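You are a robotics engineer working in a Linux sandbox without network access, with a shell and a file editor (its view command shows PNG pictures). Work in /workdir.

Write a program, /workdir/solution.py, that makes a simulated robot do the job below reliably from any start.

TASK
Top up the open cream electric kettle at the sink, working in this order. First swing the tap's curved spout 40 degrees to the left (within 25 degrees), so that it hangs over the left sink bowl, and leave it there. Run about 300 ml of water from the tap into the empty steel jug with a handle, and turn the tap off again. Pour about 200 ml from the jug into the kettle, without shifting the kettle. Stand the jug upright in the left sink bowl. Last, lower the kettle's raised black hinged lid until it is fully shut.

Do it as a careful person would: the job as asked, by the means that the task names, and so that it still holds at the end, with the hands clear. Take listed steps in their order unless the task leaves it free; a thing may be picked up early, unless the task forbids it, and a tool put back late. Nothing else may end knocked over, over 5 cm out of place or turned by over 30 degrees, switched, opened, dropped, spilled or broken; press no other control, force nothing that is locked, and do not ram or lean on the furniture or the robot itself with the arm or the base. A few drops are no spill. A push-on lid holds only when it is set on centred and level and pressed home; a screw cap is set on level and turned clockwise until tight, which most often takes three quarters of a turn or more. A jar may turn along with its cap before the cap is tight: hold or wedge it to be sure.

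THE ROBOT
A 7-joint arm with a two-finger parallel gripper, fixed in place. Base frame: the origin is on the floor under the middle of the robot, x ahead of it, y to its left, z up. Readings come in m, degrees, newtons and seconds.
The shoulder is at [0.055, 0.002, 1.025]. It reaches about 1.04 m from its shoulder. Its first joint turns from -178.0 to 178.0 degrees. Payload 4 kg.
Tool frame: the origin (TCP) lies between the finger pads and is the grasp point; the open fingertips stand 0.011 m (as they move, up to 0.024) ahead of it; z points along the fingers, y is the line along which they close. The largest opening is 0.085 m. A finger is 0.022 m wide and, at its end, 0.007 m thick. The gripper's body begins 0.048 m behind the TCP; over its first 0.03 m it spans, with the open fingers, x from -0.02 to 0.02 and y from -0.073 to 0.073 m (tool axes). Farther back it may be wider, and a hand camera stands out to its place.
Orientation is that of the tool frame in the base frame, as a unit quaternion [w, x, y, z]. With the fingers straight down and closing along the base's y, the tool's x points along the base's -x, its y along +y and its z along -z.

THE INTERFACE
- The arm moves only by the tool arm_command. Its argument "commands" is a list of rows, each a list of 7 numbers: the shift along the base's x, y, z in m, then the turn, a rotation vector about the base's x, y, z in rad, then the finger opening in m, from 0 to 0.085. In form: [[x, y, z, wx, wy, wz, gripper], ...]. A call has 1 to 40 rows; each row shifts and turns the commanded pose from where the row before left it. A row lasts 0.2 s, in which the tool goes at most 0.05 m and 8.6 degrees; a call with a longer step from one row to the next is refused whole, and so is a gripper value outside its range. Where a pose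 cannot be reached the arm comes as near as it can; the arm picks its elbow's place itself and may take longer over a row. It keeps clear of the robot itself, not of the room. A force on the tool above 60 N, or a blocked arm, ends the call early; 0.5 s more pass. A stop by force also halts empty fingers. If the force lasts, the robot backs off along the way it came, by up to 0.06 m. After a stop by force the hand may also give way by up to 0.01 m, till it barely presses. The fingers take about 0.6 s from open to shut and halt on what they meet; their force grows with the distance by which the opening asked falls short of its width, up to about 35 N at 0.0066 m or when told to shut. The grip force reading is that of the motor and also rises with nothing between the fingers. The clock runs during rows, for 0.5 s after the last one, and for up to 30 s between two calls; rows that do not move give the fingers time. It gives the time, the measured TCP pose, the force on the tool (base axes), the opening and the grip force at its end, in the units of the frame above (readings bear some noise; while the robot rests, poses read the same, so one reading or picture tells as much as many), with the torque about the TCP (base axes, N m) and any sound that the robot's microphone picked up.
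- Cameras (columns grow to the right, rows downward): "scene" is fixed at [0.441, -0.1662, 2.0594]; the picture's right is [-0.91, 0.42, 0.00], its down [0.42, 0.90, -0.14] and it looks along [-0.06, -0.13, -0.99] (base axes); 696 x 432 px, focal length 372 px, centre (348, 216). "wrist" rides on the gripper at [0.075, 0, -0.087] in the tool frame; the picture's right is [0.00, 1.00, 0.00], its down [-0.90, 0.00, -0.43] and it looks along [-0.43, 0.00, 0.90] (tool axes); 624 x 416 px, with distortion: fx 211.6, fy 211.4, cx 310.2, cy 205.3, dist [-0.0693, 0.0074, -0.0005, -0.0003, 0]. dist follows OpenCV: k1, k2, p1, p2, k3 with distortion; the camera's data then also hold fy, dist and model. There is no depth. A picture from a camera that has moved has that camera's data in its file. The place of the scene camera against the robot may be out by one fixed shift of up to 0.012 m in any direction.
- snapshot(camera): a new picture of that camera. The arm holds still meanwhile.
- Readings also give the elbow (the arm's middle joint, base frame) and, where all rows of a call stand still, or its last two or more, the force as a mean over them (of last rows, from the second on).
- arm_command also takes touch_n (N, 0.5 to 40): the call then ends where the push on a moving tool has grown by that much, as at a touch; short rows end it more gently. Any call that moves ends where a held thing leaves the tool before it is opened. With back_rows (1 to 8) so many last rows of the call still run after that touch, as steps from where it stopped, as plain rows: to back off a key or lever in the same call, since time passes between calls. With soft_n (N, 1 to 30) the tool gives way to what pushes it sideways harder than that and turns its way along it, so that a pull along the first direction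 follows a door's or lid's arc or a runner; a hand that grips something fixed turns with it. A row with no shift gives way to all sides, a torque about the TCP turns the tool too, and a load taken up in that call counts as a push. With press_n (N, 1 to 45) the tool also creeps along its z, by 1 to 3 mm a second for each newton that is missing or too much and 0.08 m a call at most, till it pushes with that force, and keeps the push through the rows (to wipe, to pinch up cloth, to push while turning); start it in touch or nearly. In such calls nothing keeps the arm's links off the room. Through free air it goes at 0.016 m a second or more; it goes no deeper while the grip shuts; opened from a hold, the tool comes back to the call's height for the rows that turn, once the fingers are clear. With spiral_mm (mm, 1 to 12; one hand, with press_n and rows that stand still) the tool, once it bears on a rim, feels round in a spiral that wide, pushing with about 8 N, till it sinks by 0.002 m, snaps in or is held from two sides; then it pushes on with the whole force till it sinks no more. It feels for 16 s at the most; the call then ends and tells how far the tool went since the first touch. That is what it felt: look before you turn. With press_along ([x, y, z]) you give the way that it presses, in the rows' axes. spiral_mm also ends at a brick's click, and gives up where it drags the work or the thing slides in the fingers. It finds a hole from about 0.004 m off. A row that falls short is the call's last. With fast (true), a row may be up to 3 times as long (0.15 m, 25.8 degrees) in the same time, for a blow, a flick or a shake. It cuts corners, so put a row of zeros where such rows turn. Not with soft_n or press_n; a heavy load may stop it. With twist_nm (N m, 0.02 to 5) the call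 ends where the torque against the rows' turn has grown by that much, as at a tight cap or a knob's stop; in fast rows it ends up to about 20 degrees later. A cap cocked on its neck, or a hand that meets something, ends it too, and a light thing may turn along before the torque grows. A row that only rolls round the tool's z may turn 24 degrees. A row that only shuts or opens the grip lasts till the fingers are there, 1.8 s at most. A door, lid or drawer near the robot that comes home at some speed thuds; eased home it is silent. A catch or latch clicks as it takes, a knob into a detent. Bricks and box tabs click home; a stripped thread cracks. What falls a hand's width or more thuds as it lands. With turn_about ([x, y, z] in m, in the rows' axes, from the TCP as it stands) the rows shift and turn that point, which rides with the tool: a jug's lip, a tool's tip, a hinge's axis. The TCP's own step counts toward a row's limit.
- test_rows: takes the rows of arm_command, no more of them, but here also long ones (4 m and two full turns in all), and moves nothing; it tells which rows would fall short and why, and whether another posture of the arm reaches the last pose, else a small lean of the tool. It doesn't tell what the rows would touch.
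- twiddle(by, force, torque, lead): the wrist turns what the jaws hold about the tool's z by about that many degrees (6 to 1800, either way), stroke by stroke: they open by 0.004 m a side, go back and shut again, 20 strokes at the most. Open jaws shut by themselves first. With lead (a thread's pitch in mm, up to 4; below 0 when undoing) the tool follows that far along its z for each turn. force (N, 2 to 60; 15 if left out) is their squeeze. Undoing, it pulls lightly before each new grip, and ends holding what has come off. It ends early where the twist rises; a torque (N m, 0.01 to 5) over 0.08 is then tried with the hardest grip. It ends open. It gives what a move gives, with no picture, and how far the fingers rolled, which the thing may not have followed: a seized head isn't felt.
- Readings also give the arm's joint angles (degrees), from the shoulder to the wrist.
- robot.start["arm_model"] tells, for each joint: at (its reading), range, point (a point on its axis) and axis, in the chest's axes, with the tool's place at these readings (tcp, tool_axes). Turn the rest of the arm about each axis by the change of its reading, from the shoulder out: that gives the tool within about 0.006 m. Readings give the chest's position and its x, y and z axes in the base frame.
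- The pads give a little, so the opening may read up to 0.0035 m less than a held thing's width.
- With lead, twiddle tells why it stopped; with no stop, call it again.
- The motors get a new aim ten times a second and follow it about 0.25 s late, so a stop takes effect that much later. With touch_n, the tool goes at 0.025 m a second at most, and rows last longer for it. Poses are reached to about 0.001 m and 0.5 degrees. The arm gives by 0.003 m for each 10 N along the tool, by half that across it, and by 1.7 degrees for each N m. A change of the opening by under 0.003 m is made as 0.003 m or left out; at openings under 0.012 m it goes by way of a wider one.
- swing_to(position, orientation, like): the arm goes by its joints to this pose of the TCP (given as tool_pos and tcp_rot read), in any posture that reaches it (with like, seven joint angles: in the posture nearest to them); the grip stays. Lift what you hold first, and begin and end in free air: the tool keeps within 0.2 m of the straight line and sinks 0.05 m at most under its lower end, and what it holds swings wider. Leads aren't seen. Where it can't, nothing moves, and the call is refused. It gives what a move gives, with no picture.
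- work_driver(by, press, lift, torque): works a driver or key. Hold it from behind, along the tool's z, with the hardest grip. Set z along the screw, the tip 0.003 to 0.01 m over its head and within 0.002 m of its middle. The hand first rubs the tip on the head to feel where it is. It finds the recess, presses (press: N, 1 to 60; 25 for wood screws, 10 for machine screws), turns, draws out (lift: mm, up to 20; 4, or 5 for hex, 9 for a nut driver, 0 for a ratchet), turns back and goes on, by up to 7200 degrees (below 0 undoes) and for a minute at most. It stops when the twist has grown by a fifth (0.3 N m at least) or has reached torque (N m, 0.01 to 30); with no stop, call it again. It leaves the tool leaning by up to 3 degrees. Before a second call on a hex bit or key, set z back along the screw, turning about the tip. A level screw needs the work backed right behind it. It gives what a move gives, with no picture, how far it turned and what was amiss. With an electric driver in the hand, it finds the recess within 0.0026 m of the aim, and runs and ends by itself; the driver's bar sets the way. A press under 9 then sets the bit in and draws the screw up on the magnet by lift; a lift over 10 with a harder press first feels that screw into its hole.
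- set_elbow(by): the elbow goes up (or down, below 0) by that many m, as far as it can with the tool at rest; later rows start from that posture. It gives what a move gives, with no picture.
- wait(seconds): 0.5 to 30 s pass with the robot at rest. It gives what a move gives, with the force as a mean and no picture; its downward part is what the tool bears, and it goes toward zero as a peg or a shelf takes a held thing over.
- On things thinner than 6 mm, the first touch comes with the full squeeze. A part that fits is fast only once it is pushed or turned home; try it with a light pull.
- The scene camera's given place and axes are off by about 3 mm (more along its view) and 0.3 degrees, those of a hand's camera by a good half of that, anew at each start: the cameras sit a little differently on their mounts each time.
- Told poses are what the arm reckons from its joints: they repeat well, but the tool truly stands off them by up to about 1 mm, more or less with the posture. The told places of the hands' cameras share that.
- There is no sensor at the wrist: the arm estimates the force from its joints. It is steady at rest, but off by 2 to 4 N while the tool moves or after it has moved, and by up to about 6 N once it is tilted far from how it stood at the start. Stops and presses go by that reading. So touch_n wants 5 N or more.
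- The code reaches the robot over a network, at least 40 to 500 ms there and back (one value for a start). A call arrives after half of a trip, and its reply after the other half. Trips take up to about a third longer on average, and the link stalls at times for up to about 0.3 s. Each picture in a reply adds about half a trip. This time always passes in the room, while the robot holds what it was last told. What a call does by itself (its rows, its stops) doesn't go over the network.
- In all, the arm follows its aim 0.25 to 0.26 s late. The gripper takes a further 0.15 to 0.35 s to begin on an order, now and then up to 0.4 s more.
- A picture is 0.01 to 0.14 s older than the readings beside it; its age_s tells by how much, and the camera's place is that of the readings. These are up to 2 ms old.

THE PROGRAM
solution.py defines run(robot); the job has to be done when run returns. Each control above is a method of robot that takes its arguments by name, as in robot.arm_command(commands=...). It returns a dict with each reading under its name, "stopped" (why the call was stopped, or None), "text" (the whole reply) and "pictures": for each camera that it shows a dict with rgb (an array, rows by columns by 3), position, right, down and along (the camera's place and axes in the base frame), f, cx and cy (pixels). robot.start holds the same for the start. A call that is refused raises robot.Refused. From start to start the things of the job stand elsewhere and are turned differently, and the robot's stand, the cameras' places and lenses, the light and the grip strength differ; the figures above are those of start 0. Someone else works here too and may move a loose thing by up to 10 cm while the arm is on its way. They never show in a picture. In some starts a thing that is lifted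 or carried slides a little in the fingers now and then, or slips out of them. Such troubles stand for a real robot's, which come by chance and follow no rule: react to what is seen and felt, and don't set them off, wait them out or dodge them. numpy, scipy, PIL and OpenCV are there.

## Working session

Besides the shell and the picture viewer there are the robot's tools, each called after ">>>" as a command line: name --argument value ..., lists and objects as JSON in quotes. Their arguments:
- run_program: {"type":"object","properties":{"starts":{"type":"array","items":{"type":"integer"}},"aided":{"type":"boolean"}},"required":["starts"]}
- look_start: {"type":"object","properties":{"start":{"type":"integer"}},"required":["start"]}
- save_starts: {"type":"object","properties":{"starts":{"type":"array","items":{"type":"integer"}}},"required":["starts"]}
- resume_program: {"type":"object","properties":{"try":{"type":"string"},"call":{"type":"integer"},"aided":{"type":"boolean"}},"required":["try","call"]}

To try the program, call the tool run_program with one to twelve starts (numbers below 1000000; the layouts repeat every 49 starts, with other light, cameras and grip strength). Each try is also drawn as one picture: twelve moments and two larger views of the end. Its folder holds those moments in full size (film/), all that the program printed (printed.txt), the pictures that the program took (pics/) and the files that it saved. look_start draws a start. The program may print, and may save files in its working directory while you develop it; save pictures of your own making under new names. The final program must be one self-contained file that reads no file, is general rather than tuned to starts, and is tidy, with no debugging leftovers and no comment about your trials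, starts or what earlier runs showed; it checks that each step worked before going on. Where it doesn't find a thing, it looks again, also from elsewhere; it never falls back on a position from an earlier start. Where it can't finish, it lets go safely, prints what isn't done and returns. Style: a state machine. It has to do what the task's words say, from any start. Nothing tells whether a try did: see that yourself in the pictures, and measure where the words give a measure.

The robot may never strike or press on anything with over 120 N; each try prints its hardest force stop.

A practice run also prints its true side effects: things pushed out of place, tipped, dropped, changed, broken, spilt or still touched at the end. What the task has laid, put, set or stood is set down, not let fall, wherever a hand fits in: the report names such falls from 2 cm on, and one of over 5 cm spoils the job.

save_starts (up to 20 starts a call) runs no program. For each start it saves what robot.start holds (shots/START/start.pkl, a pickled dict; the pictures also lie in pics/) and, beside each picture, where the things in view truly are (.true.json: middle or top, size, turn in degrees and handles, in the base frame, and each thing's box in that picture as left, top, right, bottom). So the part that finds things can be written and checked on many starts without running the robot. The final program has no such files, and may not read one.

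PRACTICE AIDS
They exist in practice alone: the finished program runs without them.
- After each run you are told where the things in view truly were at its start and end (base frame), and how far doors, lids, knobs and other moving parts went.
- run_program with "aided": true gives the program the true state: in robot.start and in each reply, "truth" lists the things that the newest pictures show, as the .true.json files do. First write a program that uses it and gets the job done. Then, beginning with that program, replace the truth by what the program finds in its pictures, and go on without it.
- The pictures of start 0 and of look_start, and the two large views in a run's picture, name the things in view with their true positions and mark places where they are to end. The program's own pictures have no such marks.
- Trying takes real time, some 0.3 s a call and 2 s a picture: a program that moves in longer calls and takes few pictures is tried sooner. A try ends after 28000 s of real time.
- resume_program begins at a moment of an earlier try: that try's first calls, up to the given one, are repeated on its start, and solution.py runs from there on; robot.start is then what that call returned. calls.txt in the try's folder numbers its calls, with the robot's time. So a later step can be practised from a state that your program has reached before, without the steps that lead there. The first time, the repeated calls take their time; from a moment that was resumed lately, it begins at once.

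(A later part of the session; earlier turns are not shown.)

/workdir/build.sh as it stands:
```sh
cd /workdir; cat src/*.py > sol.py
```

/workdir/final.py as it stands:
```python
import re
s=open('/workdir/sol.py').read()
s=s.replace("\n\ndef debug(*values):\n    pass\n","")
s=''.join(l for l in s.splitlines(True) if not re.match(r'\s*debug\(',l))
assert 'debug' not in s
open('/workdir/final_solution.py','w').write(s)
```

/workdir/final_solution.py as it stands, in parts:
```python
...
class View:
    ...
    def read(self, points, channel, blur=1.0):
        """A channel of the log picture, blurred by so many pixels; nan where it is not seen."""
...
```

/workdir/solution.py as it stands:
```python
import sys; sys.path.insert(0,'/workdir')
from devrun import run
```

```bash
cd /workdir && sh build.sh; python3 final.py; cp final_solution.py solution.py; python3 -c "import ast;ast.parse(open('/workdir/solution.py').read())"; diff fallback_032.py solution.py | head -130
```

```text
484c484,489
<     def score(width):
---
>     def rim(numbers, width, lip=0.0):
>         jugs = pose(numbers)
>         return (support(JUG_RIM.ridge(view, jugs, width), doubt=0.6)
>                 + lip * support(JUG_RIM.lip(view, jugs, width), doubt=0.6))
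> 
>     def score(width, water):
486d490
<             jugs = pose(numbers)
489,490c493,494
<             return (support(JUG_RIM.ridge(view, jugs, width), doubt=0.6) - 0.004 * change
<                     - 0.02 * off_the_fingers + water_score(view, jugs, level + numbers[:, 5], width))
---
>             return (rim(numbers, width) - 0.004 * change - 0.02 * off_the_fingers
>                     + water * water_score(view, pose(numbers), level + numbers[:, 5], width))
496,500c500,505
<     guesses = [np.zeros(6)] + peaks(score(0.004), guesses, [0.006] * 3 + [8 * DEG] * 3, 3)
<     numbers, _ = climb(score(0.004), guesses, [0.002, 0.002, 0.002, 2 * DEG, 2 * DEG, 0.006], 6)
<     numbers, _ = climb(score(0.002), [numbers], [0.001, 0.001, 0.001, DEG, DEG, 0.002], 12)
<     clear = support(JUG_RIM.ridge(view, pose(numbers)[None], 0.002), doubt=0.6)[0]
<     return inverse(tool) @ pose(numbers) if clear > 0.25 else None
---
>     guesses = peaks(lambda numbers: rim(numbers, 0.003, 0.3), guesses, [0.006] * 3 + [8 * DEG] * 3, 4)
>     guesses = [climb(score(0.003, 0.5), [guess], [0.002, 0.002, 0.002, 2 * DEG, 2 * DEG, 0.006], 6)[0]
>                for guess in [np.zeros(6)] + guesses]
>     numbers, _ = climb(score(0.002, 1.0), guesses, [0.001, 0.001, 0.001, DEG, DEG, 0.002])
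>     clear = rim(numbers[None], 0.002, 0.7)[0]
>     return inverse(tool) @ pose(numbers) if clear > 0.38 else None
877a883,893
>     def command(self, control, **arguments):
>         """Call one of the robot's controls. A refused call may have been broken off under way."""
>         try:
>             self.reading = control(**arguments)
>         except self.robot.Refused:
>             self.pause(0.5)
>             step, rotvec = difference(self.aim, self.tool)
>             if norm(step) > 0.005 or norm(rotvec) > 2 * DEG:
>                 self.aim = self.tool
>             raise
> 
884c900
<             self.reading = self.robot.arm_command(commands=rows.tolist(), **options)
---
>             self.command(self.robot.arm_command, commands=rows.tolist(), **options)
985,987c1001,1002
<             self.reading = self.robot.swing_to(position=place(goal).tolist(),
<                                                orientation=quaternion.tolist(),
<                                                like=np.degrees(q).tolist())
---
>             self.command(self.robot.swing_to, position=place(goal).tolist(),
>                          orientation=quaternion.tolist(), like=np.degrees(q).tolist())
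1720,1725c1735,1741
<         arm.run_rows([self.lever_at(opening) for opening in LEVER_FORTH])
<         if arm.pinching and self.lever_opening() > LEVER_OPEN / 2:
<             opened = arm.reading["time"]
<             hold = [LEVER_OPEN] * round((seconds - LEAST_DOSE) / 0.2)
<             arm.run_rows([self.lever_at(opening) for opening in hold + LEVER_BACK])
<             self.tap_seconds = arm.reading["time"] - opened - 0.5
---
>         with contextlib.suppress(self.robot.Refused):
>             arm.run_rows([self.lever_at(opening) for opening in LEVER_FORTH])
>             if arm.pinching and self.lever_opening() > LEVER_OPEN / 2:
>                 opened = arm.reading["time"]
>                 hold = [LEVER_OPEN] * round((seconds - LEAST_DOSE) / 0.2)
>                 arm.run_rows([self.lever_at(opening) for opening in hold + LEVER_BACK])
>                 self.tap_seconds = arm.reading["time"] - opened - 0.5
```

>>> run_program --starts '[367,368,369,370,371,372,373,374,375,376,377,378]'

```text
start 367: the program ran to its end; ended at 317 s after 123 calls; force stops 0; side effects: none; picture: runs/034_start367/film.png
truly, at the start (base frame, m): tap spout middle [0.495, -0.62, 1.193], turned to 0.0 degrees (shut 0.0, open 75.0); steel jug middle [0.642, -0.189, 0.96], turned 131.0 degrees; kettle middle [0.15, -0.64, 0.743], turned 107.0 degrees; left sink bowl top [0.509, -0.346, 0.645], turned -135.0 degrees; kettle lid middle [0.143, -0.619, 0.901], turned to 81.8 degrees (shut 0.0, open 82.0)
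truly, at the end (base frame, m): tap spout middle [0.556, -0.598, 1.193], turned to -39.8 degrees (shut 0.0, open 75.0); steel jug middle [0.519, -0.421, 0.695], turned 120.0 degrees; kettle middle [0.15, -0.64, 0.743], turned 107.0 degrees; left sink bowl top [0.509, -0.346, 0.645], turned -135.0 degrees; kettle lid middle [0.158, -0.666, 0.844], turned to -0.0 degrees (shut 0.0, open 82.0); tap lever middle [0.511, -0.676, 0.967], turned to -0.0 degrees (shut 0.0, open 50.0); kettle switch middle [0.236, -0.589, 0.667], turned to 0.0 degrees (shut 0.0, open 14.0); washing-up liquid bottle middle [0.478, -0.847, 1.01], turned -129.0 degrees; bottle cap middle [0.478, -0.847, 1.13], turned -129.0 degrees; spray head middle [0.561, -0.469, 1.056], turned to 10.0 degrees (shut 0.0, open 30.0)
truly, parts that move: tap spout turns from 0 (shut) to 75 (open) degrees: 0 at the start, -39.9 to 0.1 on the way, -39.8 at the end; kettle lid turns from 0 (shut) to 82 (open) degrees: 81.8 at the start, -0 to 81.8 on the way, -0 at the end; spray head turns from 0 (shut) to 30 (open) degrees: 10 at the start, 10 to 10 on the way, 10 at the end; teal tongs arm turns from -3 (shut) to 4 (open) degrees: -3 at the start, -3 to -3 on the way, -3 at the end; tongs arm turns from 0 (shut) to 20 (open) degrees: -0 at the start, -0 to -0 on the way, -0 at the end; tap lever turns from 0 (shut) to 50 (open) degrees: 0 at the start, 0 to 16.5 on the way, -0 at the end; kettle switch turns from 0 (shut) to 14 (open) degrees: 0 at the start, 0 to 0 on the way, 0 at the end
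Trying to pick up the jug: the jug has moved.
Ran about 289 ml and poured about 193 ml.
The job is done.

start 368: the program ran to its end; ended at 321 s after 120 calls; force stops 0; side effects: none; picture: runs/034_start368/film.png
truly, at the start (base frame, m): tap spout middle [0.425, -0.62, 1.193], turned to 0.0 degrees (shut 0.0, open 75.0); steel jug middle [0.64, -0.127, 0.96], turned 21.0 degrees; kettle middle [0.123, -0.588, 0.743], turned -121.0 degrees; left sink bowl top [0.438, -0.346, 0.645], turned -135.0 degrees; kettle lid middle [0.112, -0.606, 0.901], turned to 81.8 degrees (shut 0.0, open 82.0)
truly, at the end (base frame, m): tap spout middle [0.485, -0.598, 1.193], turned to -39.8 degrees (shut 0.0, open 75.0); steel jug middle [0.439, -0.362, 0.695], turned -13.0 degrees; kettle middle [0.123, -0.588, 0.743], turned -122.0 degrees; left sink bowl top [0.438, -0.346, 0.645], turned -135.0 degrees; kettle lid middle [0.138, -0.564, 0.844], turned to -0.0 degrees (shut 0.0, open 82.0); spray head middle [0.49, -0.469, 1.056], turned to 9.9 degrees (shut 0.0, open 30.0); tap lever middle [0.44, -0.676, 0.967], turned to -0.0 degrees (shut 0.0, open 50.0); kettle switch middle [0.028, -0.558, 0.667], turned to 0.0 degrees (shut 0.0, open 14.0); washing-up liquid bottle middle [0.412, -0.842, 1.01], turned -129.0 degrees
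truly, parts that move: tap spout turns from 0 (shut) to 75 (open) degrees: 0 at the start, -40 to 0 on the way, -39.8 at the end; kettle lid turns from 0 (shut) to 82 (open) degrees: 81.8 at the start, -0 to 81.8 on the way, -0 at the end; spray head turns from 0 (shut) to 30 (open) degrees: 10 at the start, 9.9 to 10 on the way, 9.9 at the end; teal tongs arm turns from -3 (shut) to 4 (open) degrees: -3 at the start, -3 to -3 on the way, -3 at the end; tongs arm turns from 0 (shut) to 20 (open) degrees: -0 at the start, -0 to -0 on the way, -0 at the end; tap lever turns from 0 (shut) to 50 (open) degrees: 0 at the start, 0 to 0.1 on the way, -0 at the end; kettle switch turns from 0 (shut) to 14 (open) degrees: 0 at the start, 0 to 0 on the way, 0 at the end
Ran about 296 ml and poured about 198 ml.
The job is done.

start 369: the program ran to its end; ended at 358 s after 119 calls; force stops 0; side effects: none; picture: runs/034_start369/film.png
truly, at the start (base frame, m): tap spout middle [0.46, -0.584, 1.193], turned to 0.0 degrees (shut 0.0, open 75.0); steel jug middle [0.741, 0.025, 0.96], turned -120.0 degrees; kettle middle [0.239, -0.63, 0.743], turned -132.0 degrees; left sink bowl top [0.474, -0.311, 0.645], turned -135.0 degrees; kettle lid middle [0.225, -0.647, 0.901], turned to 81.8 degrees (shut 0.0, open 82.0)
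truly, at the end (base frame, m): tap spout middle [0.521, -0.563, 1.193], turned to -39.9 degrees (shut 0.0, open 75.0); steel jug middle [0.513, -0.336, 0.695], turned 166.0 degrees; kettle middle [0.239, -0.63, 0.743], turned -132.0 degrees; kettle lid middle [0.258, -0.61, 0.844], turned to -0.0 degrees (shut 0.0, open 82.0); tap lever middle [0.476, -0.641, 0.967], turned to -0.0 degrees (shut 0.0, open 50.0); spray head middle [0.526, -0.433, 1.056], turned to 9.9 degrees (shut 0.0, open 30.0); washing-up liquid bottle middle [0.503, -0.751, 1.01], turned -129.0 degrees; bottle cap middle [0.503, -0.751, 1.13], turned -129.0 degrees; kettle switch middle [0.151, -0.584, 0.667], turned to 0.0 degrees (shut 0.0, open 14.0)
truly, parts that move: tap spout turns from 0 (shut) to 75 (open) degrees: 0 at the start, -39.9 to 0.5 on the way, -39.9 at the end; kettle lid turns from 0 (shut) to 82 (open) degrees: 81.8 at the start, -0 to 81.8 on the way, -0 at the end; spray head turns from 0 (shut) to 30 (open) degrees: 10 at the start, 9.9 to 10 on the way, 9.9 at the end; tap lever turns from 0 (shut) to 50 (open) degrees: 0 at the start, 0 to 17.1 on the way, -0 at the end; teal tongs arm turns from -3 (shut) to 4 (open) degrees: -2.3 at the start, -2.3 to -2.3 on the way, -2.3 at the end; tongs arm turns from 0 (shut) to 20 (open) degrees: -0 at the start, -0 to -0 on the way, -0 at the end; kettle switch turns from 0 (shut) to 14 (open) degrees: 0 at the start, 0 to 0 on the way, 0 at the end
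Ran about 303 ml and poured about 196 ml.
The job is done.

start 370: the program ran to its end; ended at 318 s after 119 calls; force stops 0; side effects: none; picture: runs/034_start370/film.png
truly, at the start (base frame, m): tap spout middle [0.495, -0.62, 1.193], turned to 0.0 degrees (shut 0.0, open 75.0); steel jug middle [0.744, -0.158, 0.96], turned -158.0 degrees; kettle middle [0.268, -0.767, 0.743], turned 1.0 degrees; left sink bowl top [0.509, -0.346, 0.645], turned -135.0 degrees; kettle lid middle [0.289, -0.766, 0.901], turned to 81.8 degrees (shut 0.0, open 82.0)
truly, at the end (base frame, m): tap spout middle [0.555, -0.598, 1.193], turned to -39.4 degrees (shut 0.0, open 75.0); steel jug middle [0.546, -0.363, 0.695], turned -174.0 degrees; kettle middle [0.268, -0.767, 0.743], turned 1.0 degrees; left sink bowl top [0.509, -0.346, 0.645], turned -135.0 degrees; kettle lid middle [0.24, -0.767, 0.844], turned to -0.0 degrees (shut 0.0, open 82.0); tap lever middle [0.511, -0.676, 0.967], turned to -0.0 degrees (shut 0.0, open 50.0); washing-up liquid bottle middle [0.525, -0.8, 1.01], turned -129.0 degrees; bottle cap middle [0.525, -0.8, 1.13], turned -129.0 degrees; kettle switch middle [0.293, -0.863, 0.667], turned to 0.0 degrees (shut 0.0, open 14.0); spray head middle [0.559, -0.469, 1.056], turned to 10.0 degrees (shut 0.0, open 30.0)
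truly, parts that move: tap spout turns from 0 (shut) to 75 (open) degrees: 0 at the start, -39.4 to 0 on the way, -39.4 at the end; kettle lid turns from 0 (shut) to 82 (open) degrees: 81.8 at the start, -0 to 81.8 on the way, -0 at the end; spray head turns from 0 (shut) to 30 (open) degrees: 10 at the start, 10 to 10 on the way, 10 at the end; tap lever turns from 0 (shut) to 50 (open) degrees: 0 at the start, 0 to 15.9 on the way, -0 at the end; teal tongs arm turns from -3 (shut) to 4 (open) degrees: -3 at the start, -3 to -3 on the way, -3 at the end; tongs arm turns from 0 (shut) to 20 (open) degrees: -0 at the start, -0 to -0 on the way, -0 at the end; kettle switch turns from 0 (shut) to 14 (open) degrees: 0 at the start, 0 to 0 on the way, 0 at the end
Ran about 292 ml and poured about 192 ml.
The job is done.

start 371: the program ran to its end; ended at 313 s after 117 calls; force stops 0; side effects: none; picture: runs/034_start371/film.png
truly, at the start (base frame, m): tap spout middle [0.531, -0.584, 1.193], turned to 0.0 degrees (shut 0.0, open 75.0); steel jug middle [0.751, -0.094, 0.96], turned 106.0 degrees; kettle middle [0.2, -0.584, 0.743], turned -22.0 degrees; left sink bowl top [0.544, -0.311, 0.645], turned -135.0 degrees; kettle lid middle [0.22, -0.591, 0.901], turned to 81.8 degrees (shut 0.0, open 82.0)
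truly, at the end (base frame, m): tap spout middle [0.591, -0.563, 1.193], turned to -39.9 degrees (shut 0.0, open 75.0); steel jug middle [0.568, -0.351, 0.695], turned 104.0 degrees; kettle middle [0.2, -0.584, 0.743], turned -22.0 degrees; left sink bowl top [0.544, -0.311, 0.645], turned -135.0 degrees; kettle lid middle [0.174, -0.573, 0.844], turned to -0.0 degrees (shut 0.0, open 82.0); kettle switch middle [0.186, -0.682, 0.667], turned to 0.0 degrees (shut 0.0, open 14.0); tap lever middle [0.546, -0.641, 0.967], turned to -0.0 degrees (shut 0.0, open 50.0); spray head middle [0.596, -0.433, 1.056], turned to 10.0 degrees (shut 0.0, open 30.0)
truly, parts that move: tap spout turns from 0 (shut) to 75 (open) degrees: 0 at the start, -39.9 to 0 on the way, -39.9 at the end; kettle lid turns from 0 (shut) to 82 (open) degrees: 81.8 at the start, -0 to 81.8 on the way, -0 at the end; spray head turns from 0 (shut) to 30 (open) degrees: 10 at the start, 10 to 10 on the way, 10 at the end; tap lever turns from 0 (shut) to 50 (open) degrees: 0 at the start, 0 to 16.6 on the way, -0 at the end; teal tongs arm turns from -3 (shut) to 4 (open) degrees: -3 at the start, -3 to -3 on the way, -3 at the end; tongs arm turns from 0 (shut) to 20 (open) degrees: -0 at the start, -0 to -0 on the way, -0 at the end; kettle switch turns from 0 (shut) to 14 (open) degrees: 0 at the start, 0 to 0 on the way, 0 at the end
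Ran about 300 ml and poured about 195 ml.
The job is done.

start 372: the program ran to its end; ended at 330 s after 125 calls; force stops 0; side effects: none; picture: runs/034_start372/film.png
truly, at the start (base frame, m): tap spout middle [0.425, -0.549, 1.193], turned to 0.0 degrees (shut 0.0, open 75.0); steel jug middle [0.737, 0.034, 0.96], turned -148.0 degrees; kettle middle [0.25, -0.685, 0.743], turned -118.0 degrees; left sink bowl top [0.438, -0.276, 0.645], turned -135.0 degrees; kettle lid middle [0.24, -0.705, 0.901], turned to 81.8 degrees (shut 0.0, open 82.0)
truly, at the end (base frame, m): tap spout middle [0.484, -0.528, 1.193], turned to -39.4 degrees (shut 0.0, open 75.0); steel jug middle [0.446, -0.349, 0.695], turned 127.0 degrees; kettle middle [0.25, -0.685, 0.743], turned -118.0 degrees; left sink bowl top [0.438, -0.276, 0.645], turned -135.0 degrees; kettle lid middle [0.263, -0.661, 0.844], turned to -0.0 degrees (shut 0.0, open 82.0); tap lever middle [0.44, -0.606, 0.967], turned to -0.0 degrees (shut 0.0, open 50.0); washing-up liquid bottle middle [0.465, -0.718, 1.01], turned -129.0 degrees; bottle cap middle [0.465, -0.718, 1.13], turned -129.0 degrees; spray head middle [0.489, -0.398, 1.056], turned to 9.9 degrees (shut 0.0, open 30.0); kettle switch middle [0.153, -0.661, 0.667], turned to 0.0 degrees (shut 0.0, open 14.0)
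truly, parts that move: tap spout turns from 0 (shut) to 75 (open) degrees: 0 at the start, -39.4 to 0.5 on the way, -39.4 at the end; kettle lid turns from 0 (shut) to 82 (open) degrees: 81.8 at the start, -0 to 81.8 on the way, -0 at the end; spray head turns from 0 (shut) to 30 (open) degrees: 10 at the start, 9.9 to 10 on the way, 9.9 at the end; tap lever turns from 0 (shut) to 50 (open) degrees: 0 at the start, 0 to 16.7 on the way, -0 at the end; teal tongs arm turns from -3 (shut) to 4 (open) degrees: -3 at the start, -3 to -3 on the way, -3 at the end; tongs arm turns from 0 (shut) to 20 (open) degrees: -0 at the start, -0 to -0 on the way, -0 at the end; kettle switch turns from 0 (shut) to 14 (open) degrees: 0 at the start, 0 to 0 on the way, 0 at the end
Ran about 296 ml and poured about 189 ml.
The job is done.

start 373: the program ran to its end; ended at 352 s after 122 calls; force stops 0; side effects: none; picture: runs/034_start373/film.png
truly, at the start (base frame, m): tap spout middle [0.389, -0.584, 1.193], turned to 0.0 degrees (shut 0.0, open 75.0); steel jug middle [0.683, -0.052, 0.96], turned -93.0 degrees; kettle middle [0.147, -0.746, 0.743], turned -156.0 degrees; left sink bowl top [0.403, -0.311, 0.645], turned -135.0 degrees; kettle lid middle [0.127, -0.755, 0.901], turned to 81.8 degrees (shut 0.0, open 82.0); drain tray middle [0.741, -0.126, 0.923], turned -130.0 degrees
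truly, at the end (base frame, m): tap spout middle [0.45, -0.563, 1.193], turned to -39.9 degrees (shut 0.0, open 75.0); steel jug middle [0.44, -0.332, 0.695], turned -179.0 degrees; kettle middle [0.147, -0.746, 0.743], turned -156.0 degrees; left sink bowl top [0.403, -0.311, 0.645], turned -135.0 degrees; kettle lid middle [0.172, -0.734, 0.844], turned to -0.0 degrees (shut 0.0, open 82.0); tap lever middle [0.405, -0.641, 0.967], turned to -0.0 degrees (shut 0.0, open 50.0); washing-up liquid bottle middle [0.376, -0.808, 1.01], turned -129.0 degrees; bottle cap middle [0.376, -0.808, 1.13], turned -129.0 degrees; kettle switch middle [0.085, -0.668, 0.667], turned to 0.0 degrees (shut 0.0, open 14.0); spray head middle [0.455, -0.433, 1.056], turned to 9.9 degrees (shut 0.0, open 30.0)
truly, parts that move: tap spout turns from 0 (shut) to 75 (open) degrees: 0 at the start, -39.9 to 0.2 on the way, -39.9 at the end; kettle lid turns from 0 (shut) to 82 (open) degrees: 81.8 at the start, -0 to 81.8 on the way, -0 at the end; spray head turns from 0 (shut) to 30 (open) degrees: 10 at the start, 9.9 to 10 on the way, 9.9 at the end; teal tongs arm turns from -3 (shut) to 4 (open) degrees: -3 at the start, -3 to -3 on the way, -3 at the end; tongs arm turns from 0 (shut) to 20 (open) degrees: -0 at the start, -0 to -0 on the way, -0 at the end; tap lever turns from 0 (shut) to 50 (open) degrees: 0 at the start, 0 to 16.9 on the way, -0 at the end; kettle switch turns from 0 (shut) to 14 (open) degrees: 0 at the start, 0 to 0 on the way, 0 at the end
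Ran about 297 ml and poured about 197 ml.
The job is done.

start 374: the program ran to its end; ended at 337 s after 129 calls; force stops 0; side effects: none; picture: runs/034_start374/film.png
truly, at the start (base frame, m): tap spout middle [0.425, -0.549, 1.193], turned to 0.0 degrees (shut 0.0, open 75.0); steel jug middle [0.621, -0.083, 0.96], turned -137.0 degrees; kettle middle [0.112, -0.553, 0.743], turned -98.0 degrees; left sink bowl top [0.438, -0.276, 0.645], turned -135.0 degrees; kettle lid middle [0.109, -0.575, 0.901], turned to 81.8 degrees (shut 0.0, open 82.0)
truly, at the end (base frame, m): tap spout middle [0.485, -0.528, 1.193], turned to -39.7 degrees (shut 0.0, open 75.0); steel jug middle [0.465, -0.311, 0.695], turned 113.0 degrees; kettle middle [0.112, -0.553, 0.743], turned -98.0 degrees; left sink bowl top [0.438, -0.276, 0.645], turned -135.0 degrees; kettle lid middle [0.116, -0.525, 0.844], turned to -0.0 degrees (shut 0.0, open 82.0); tap lever middle [0.44, -0.606, 0.967], turned to -0.0 degrees (shut 0.0, open 50.0); spray head middle [0.49, -0.398, 1.056], turned to 10.0 degrees (shut 0.0, open 30.0); kettle switch middle [0.013, -0.564, 0.667], turned to 0.0 degrees (shut 0.0, open 14.0); washing-up liquid bottle middle [0.411, -0.773, 1.01], turned -129.0 degrees; bottle cap middle [0.411, -0.773, 1.13], turned -129.0 degrees
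truly, parts that move: tap spout turns from 0 (shut) to 75 (open) degrees: 0 at the start, -39.7 to 0.3 on the way, -39.7 at the end; kettle lid turns from 0 (shut) to 82 (open) degrees: 81.8 at the start, -0 to 81.8 on the way, -0 at the end; spray head turns from 0 (shut) to 30 (open) degrees: 10 at the start, 10 to 10 on the way, 10 at the end; teal tongs arm turns from -3 (shut) to 4 (open) degrees: -3 at the start, -3 to -3 on the way, -3 at the end; tongs arm turns from 0 (shut) to 20 (open) degrees: -0 at the start, -0 to -0 on the way, -0 at the end; tap lever turns from 0 (shut) to 50 (open) degrees: 0 at the start, 0 to 16.9 on the way, -0 at the end; kettle switch turns from 0 (shut) to 14 (open) degrees: 0 at the start, 0 to 0 on the way, 0 at the end
Ran about 295 ml and poured about 240 ml.
Not done: pour the right amount into the kettle.

start 375: the program ran to its end; ended at 388 s after 147 calls; force stops 0; side effects: none; picture: runs/034_start375/film.png
truly, at the start (base frame, m): tap spout middle [0.46, -0.655, 1.193], turned to 0.0 degrees (shut 0.0, open 75.0); steel jug middle [0.8, -0.097, 0.96], turned 134.0 degrees; kettle middle [0.11, -0.694, 0.743], turned 77.0 degrees; left sink bowl top [0.474, -0.382, 0.645], turned -135.0 degrees; kettle lid middle [0.114, -0.673, 0.901], turned to 81.8 degrees (shut 0.0, open 82.0)
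truly, at the end (base frame, m): tap spout middle [0.521, -0.634, 1.193], turned to -40.3 degrees (shut 0.0, open 75.0); steel jug middle [0.473, -0.458, 0.695], turned 84.0 degrees; kettle middle [0.11, -0.694, 0.743], turned 77.0 degrees; left sink bowl top [0.474, -0.382, 0.645], turned -135.0 degrees; kettle lid middle [0.103, -0.721, 0.844], turned to -0.0 degrees (shut 0.0, open 82.0); kettle switch middle [0.209, -0.693, 0.667], turned to 0.0 degrees (shut 0.0, open 14.0); tap lever middle [0.476, -0.712, 0.967], turned to -0.0 degrees (shut 0.0, open 50.0); washing-up liquid bottle middle [0.503, -0.822, 1.01], turned -129.0 degrees; bottle cap middle [0.503, -0.822, 1.13], turned -129.0 degrees
truly, parts that move: tap spout turns from 0 (shut) to 75 (open) degrees: 0 at the start, -40.3 to 0 on the way, -40.3 at the end; kettle lid turns from 0 (shut) to 82 (open) degrees: 81.8 at the start, -0 to 81.8 on the way, -0 at the end; spray head turns from 0 (shut) to 30 (open) degrees: 10 at the start, 10 to 10 on the way, 10 at the end; tap lever turns from 0 (shut) to 50 (open) degrees: 0 at the start, 0 to 0 on the way, -0 at the end; teal tongs arm turns from -3 (shut) to 4 (open) degrees: -3 at the start, -3 to -3 on the way, -3 at the end; tongs arm turns from 0 (shut) to 20 (open) degrees: -0 at the start, -0 to -0 on the way, -0 at the end; kettle switch turns from 0 (shut) to 14 (open) degrees: 0 at the start, 0 to 0 on the way, 0 at the end
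Trying to take the full jug: the jug gives way in the fingers.
Ran about 294 ml and poured about 195 ml.
The job is done.

start 376: the program ran to its end; ended at 476 s after 176 calls; force stops 0; side effects: none; picture: runs/034_start376/film.png
truly, at the start (base frame, m): tap spout middle [0.425, -0.62, 1.193], turned to 0.0 degrees (shut 0.0, open 75.0); steel jug middle [0.711, -0.06, 0.96], turned 50.0 degrees; kettle middle [0.132, -0.598, 0.743], turned -161.0 degrees; left sink bowl top [0.438, -0.346, 0.645], turned -135.0 degrees; kettle lid middle [0.112, -0.606, 0.901], turned to 81.8 degrees (shut 0.0, open 82.0)
truly, at the end (base frame, m): tap spout middle [0.486, -0.598, 1.193], turned to -40.1 degrees (shut 0.0, open 75.0); steel jug middle [0.428, -0.384, 0.695], turned -68.0 degrees; kettle middle [0.132, -0.598, 0.743], turned -161.0 degrees; left sink bowl top [0.438, -0.346, 0.645], turned -135.0 degrees; kettle lid middle [0.159, -0.589, 0.844], turned to -0.0 degrees (shut 0.0, open 82.0); tap lever middle [0.44, -0.676, 0.967], turned to -0.0 degrees (shut 0.0, open 50.0); spray head middle [0.491, -0.469, 1.056], turned to 10.0 degrees (shut 0.0, open 30.0); kettle switch middle [0.078, -0.515, 0.667], turned to 0.0 degrees (shut 0.0, open 14.0); washing-up liquid bottle middle [0.412, -0.842, 1.01], turned -129.0 degrees; bottle cap middle [0.412, -0.842, 1.13], turned -129.0 degrees
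truly, parts that move: tap spout turns from 0 (shut) to 75 (open) degrees: 0 at the start, -40.1 to 0 on the way, -40.1 at the end; kettle lid turns from 0 (shut) to 82 (open) degrees: 81.8 at the start, -0 to 81.8 on the way, -0 at the end; spray head turns from 0 (shut) to 30 (open) degrees: 10 at the start, 10 to 10 on the way, 10 at the end; teal tongs arm turns from -3 (shut) to 4 (open) degrees: -3 at the start, -3 to -3 on the way, -3 at the end; tap lever turns from 0 (shut) to 50 (open) degrees: 0 at the start, 0 to 16.6 on the way, -0 at the end; tongs arm turns from 0 (shut) to 20 (open) degrees: -0 at the start, -0 to -0 on the way, -0 at the end; kettle switch turns from 0 (shut) to 14 (open) degrees: 0 at the start, 0 to 0 on the way, 0 at the end
Trying to pick up the jug: a move fell short (stopped in row 6: the held thing left the tool; the commanded pose is now the measured one).
Trying to pour into the kettle: row 1 steps farther than a row can; nothing moved.
Ran about 295 ml and poured about 189 ml.
The job is done.

start 377: the program ran to its end; ended at 332 s after 120 calls; force stops 0; side effects: none; picture: runs/034_start377/film.png
truly, at the start (base frame, m): tap spout middle [0.688, -0.138, 1.193], turned to 0.0 degrees (shut 0.0, open 75.0); steel jug middle [0.521, 0.406, 0.96], turned -88.0 degrees; kettle middle [0.412, -0.385, 0.743], turned 56.0 degrees; left sink bowl top [0.505, 0.065, 0.645], turned -90.0 degrees; kettle lid middle [0.424, -0.367, 0.901], turned to 81.8 degrees (shut 0.0, open 82.0); spray head middle [0.56, -0.121, 1.056], turned to 10.0 degrees (shut 0.0, open 30.0); teal tongs arm middle [0.735, 0.263, 1.048], turned to -3.0 degrees (shut -3.0, open 4.0); teal tongs middle [0.752, 0.275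, 1.042], turned -157.0 degrees; steel tongs middle [0.784, 0.208, 1.056], turned -84.0 degrees; tongs arm middle [0.78, 0.256, 1.064], turned to -0.0 degrees (shut 0.0, open 20.0); nylon ladle middle [0.788, 0.27, 0.992], turned -10.0 degrees; wooden spatula middle [0.828, 0.226, 1.102], turned -113.0 degrees; jar scraper middle [0.82, 0.27, 1.033], turned -94.0 degrees; melon baller middle [0.768, 0.317, 0.987], turned -66.0 degrees; tap lever middle [0.74, -0.167, 0.967], turned to 0.0 degrees (shut 0.0, open 50.0); serving spoon middle [0.779, 0.333, 1.012], turned -74.0 degrees
truly, at the end (base frame, m): tap spout middle [0.716, -0.08, 1.193], turned to -40.0 degrees (shut 0.0, open 75.0); steel jug middle [0.549, 0.076, 0.695], turned -147.0 degrees; kettle middle [0.412, -0.385, 0.743], turned 56.0 degrees; left sink bowl top [0.505, 0.065, 0.645], turned -90.0 degrees; kettle lid middle [0.396, -0.408, 0.844], turned to -0.0 degrees (shut 0.0, open 82.0); kettle switch middle [0.506, -0.419, 0.667], turned to 0.0 degrees (shut 0.0, open 14.0); tap lever middle [0.74, -0.167, 0.967], turned to -0.0 degrees (shut 0.0, open 50.0)
truly, parts that move: tap spout turns from 0 (shut) to 75 (open) degrees: 0 at the start, -40.1 to 0 on the way, -40 at the end; kettle lid turns from 0 (shut) to 82 (open) degrees: 81.8 at the start, -0 to 81.8 on the way, -0 at the end; spray head turns from 0 (shut) to 30 (open) degrees: 10 at the start, 10 to 10 on the way, 10 at the end; teal tongs arm turns from -3 (shut) to 4 (open) degrees: -3 at the start, -3 to -3 on the way, -3 at the end; tongs arm turns from 0 (shut) to 20 (open) degrees: -0 at the start, -0 to -0 on the way, -0 at the end; tap lever turns from 0 (shut) to 50 (open) degrees: 0 at the start, 0 to 17.2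 on the way, -0 at the end; kettle switch turns from 0 (shut) to 14 (open) degrees: 0 at the start, 0 to 0 on the way, 0 at the end
Ran about 292 ml and poured about 198 ml.
The job is done.

start 378: the program ran to its end; ended at 320 s after 118 calls; force stops 0; side effects: none; picture: runs/034_start378/film.png
truly, at the start (base frame, m): tap spout middle [0.495, -0.549, 1.193], turned to 0.0 degrees (shut 0.0, open 75.0); steel jug middle [0.856, 0.087, 0.96], turned 14.0 degrees; kettle middle [0.149, -0.628, 0.743], turned 68.0 degrees; left sink bowl top [0.509, -0.276, 0.645], turned -135.0 degrees; kettle lid middle [0.157, -0.607, 0.901], turned to 81.9 degrees (shut 0.0, open 82.0)
truly, at the end (base frame, m): tap spout middle [0.555, -0.528, 1.193], turned to -39.4 degrees (shut 0.0, open 75.0); steel jug middle [0.488, -0.331, 0.695], turned 0.0 degrees; kettle middle [0.149, -0.628, 0.743], turned 68.0 degrees; left sink bowl top [0.509, -0.276, 0.645], turned -135.0 degrees; kettle lid middle [0.138, -0.654, 0.844], turned to -0.0 degrees (shut 0.0, open 82.0); kettle switch middle [0.248, -0.642, 0.667], turned to 0.0 degrees (shut 0.0, open 14.0); tap lever middle [0.511, -0.606, 0.967], turned to -0.0 degrees (shut 0.0, open 50.0); washing-up liquid bottle middle [0.528, -0.727, 1.01], turned -129.0 degrees; bottle cap middle [0.528, -0.727, 1.13], turned -129.0 degrees
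truly, parts that move: tap spout turns from 0 (shut) to 75 (open) degrees: 0 at the start, -39.4 to 0.1 on the way, -39.4 at the end; kettle lid turns from 0 (shut) to 82 (open) degrees: 81.9 at the start, -0 to 81.9 on the way, -0 at the end; spray head turns from 0 (shut) to 30 (open) degrees: 10 at the start, 9.9 to 10 on the way, 9.9 at the end; tap lever turns from 0 (shut) to 50 (open) degrees: 0 at the start, 0 to 16.6 on the way, -0 at the end; teal tongs arm turns from -3 (shut) to 4 (open) degrees: -3 at the start, -3 to -3 on the way, -3 at the end; tongs arm turns from 0 (shut) to 20 (open) degrees: -0 at the start, -0 to -0 on the way, -0 at the end; kettle switch turns from 0 (shut) to 14 (open) degrees: 0 at the start, 0 to 0 on the way, 0 at the end
Ran about 304 ml and poured about 197 ml.
The job is done.
```

```bash
cd /workdir; ls; ls runs | tail -30; cat runs/034_start374/printed.txt; cat runs/034_start374/calls.txt | tail -80
```

```text
__pycache__
aided.py
build.sh
cam.py
dev.py
dev_solution.py
devrun.py
devrun_plain.py
ds.py
exp_pour.py
exp_slide.py
fallback_026.py
fallback_030.py
fallback_032.py
final.py
final_solution.py
kin.py
logbot.py
mock.py
mont.py
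pics
raw.py
runs
shots
sol.py
sol_old.py
sol_run.py
solution.py
src
src_old
start0
t1.py
t10.py
t11.py
t12.py
t13.py
t14.py
t15.py
t16.py
t17.py
t18.py
t19.py
t2.py
t20.py
t21.py
t22.py
t23.py
t24.py
t25.py
t26.py
t27.py
t28.py
t29.py
t3.py
t30.py
t31.py
t32.py
t33.py
t34.py
t4.py
t5.py
t6.py
t7.py
t8.py
t9.py
tab.py
v
031_start352
031_start353
031_start354
032_start355
032_start356
032_start357
032_start358
032_start359
032_start360
032_start361
032_start362
032_start363
032_start364
032_start365
032_start366
033_start361
033_start363
033_start366
034_start367
034_start368
034_start369
034_start370
034_start371
034_start372
034_start373
034_start374
034_start375
034_start376
034_start377
034_start378
Ran about 295 ml and poured about 240 ml.
Not done: pour the right amount into the kettle.
50 135.8 s swing_to
51 138.9 s swing_to
52 141.9 s arm_command
53 142.0 s snapshot
54 144.4 s arm_command
55 147.5 s arm_command
56 150.6 s swing_to
57 153.8 s swing_to
58 155.2 s arm_command
59 160.1 s arm_command
60 161.7 s arm_command
61 161.7 s snapshot
62 163.4 s arm_command
63 167.4 s arm_command
64 168.8 s arm_command
65 170.4 s arm_command
66 172.4 s arm_command
67 174.6 s arm_command
68 178.7 s swing_to
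69 181.3 s swing_to
70 184.3 s arm_command
71 184.4 s snapshot
72 187.9 s arm_command
73 191.7 s swing_to
74 191.8 s snapshot
75 199.2 s arm_command
76 201.1 s arm_command
77 205.0 s swing_to
78 208.1 s arm_command
79 208.2 s snapshot
80 212.5 s arm_command
81 214.1 s arm_command
82 215.7 s arm_command
83 215.8 s snapshot
84 222.2 s arm_command
85 222.3 s snapshot
86 229.7 s arm_command
87 229.8 s snapshot
88 236.3 s arm_command
89 236.4 s snapshot
90 240.3 s arm_command
91 240.4 s snapshot
92 247.7 s arm_command
93 248.9 s arm_command
94 251.5 s wait
95 251.6 s snapshot
96 254.4 s arm_command
97 257.0 s wait
98 257.1 s snapshot
99 259.8 s arm_command
100 259.9 s snapshot
101 267.8 s arm_command
102 269.1 s arm_command
103 271.6 s wait
104 271.7 s snapshot
105 274.9 s arm_command
106 277.5 s wait
107 277.6 s snapshot
108 282.5 s arm_command
109 289.4 s arm_command
110 289.4 s snapshot
111 293.2 s arm_command
112 295.1 s arm_command
113 296.9 s arm_command
114 298.7 s arm_command
115 298.8 s snapshot
116 301.0 s arm_command
117 304.1 s arm_command
118 307.0 s swing_to
119 307.1 s snapshot
120 310.4 s arm_command
121 314.0 s swing_to
122 314.1 s snapshot
123 323.6 s arm_command
124 324.8 s arm_command
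125 327.2 s arm_command
126 330.4 s arm_command
127 332.7 s arm_command
128 336.3 s swing_to
129 336.4 s snapshot
```

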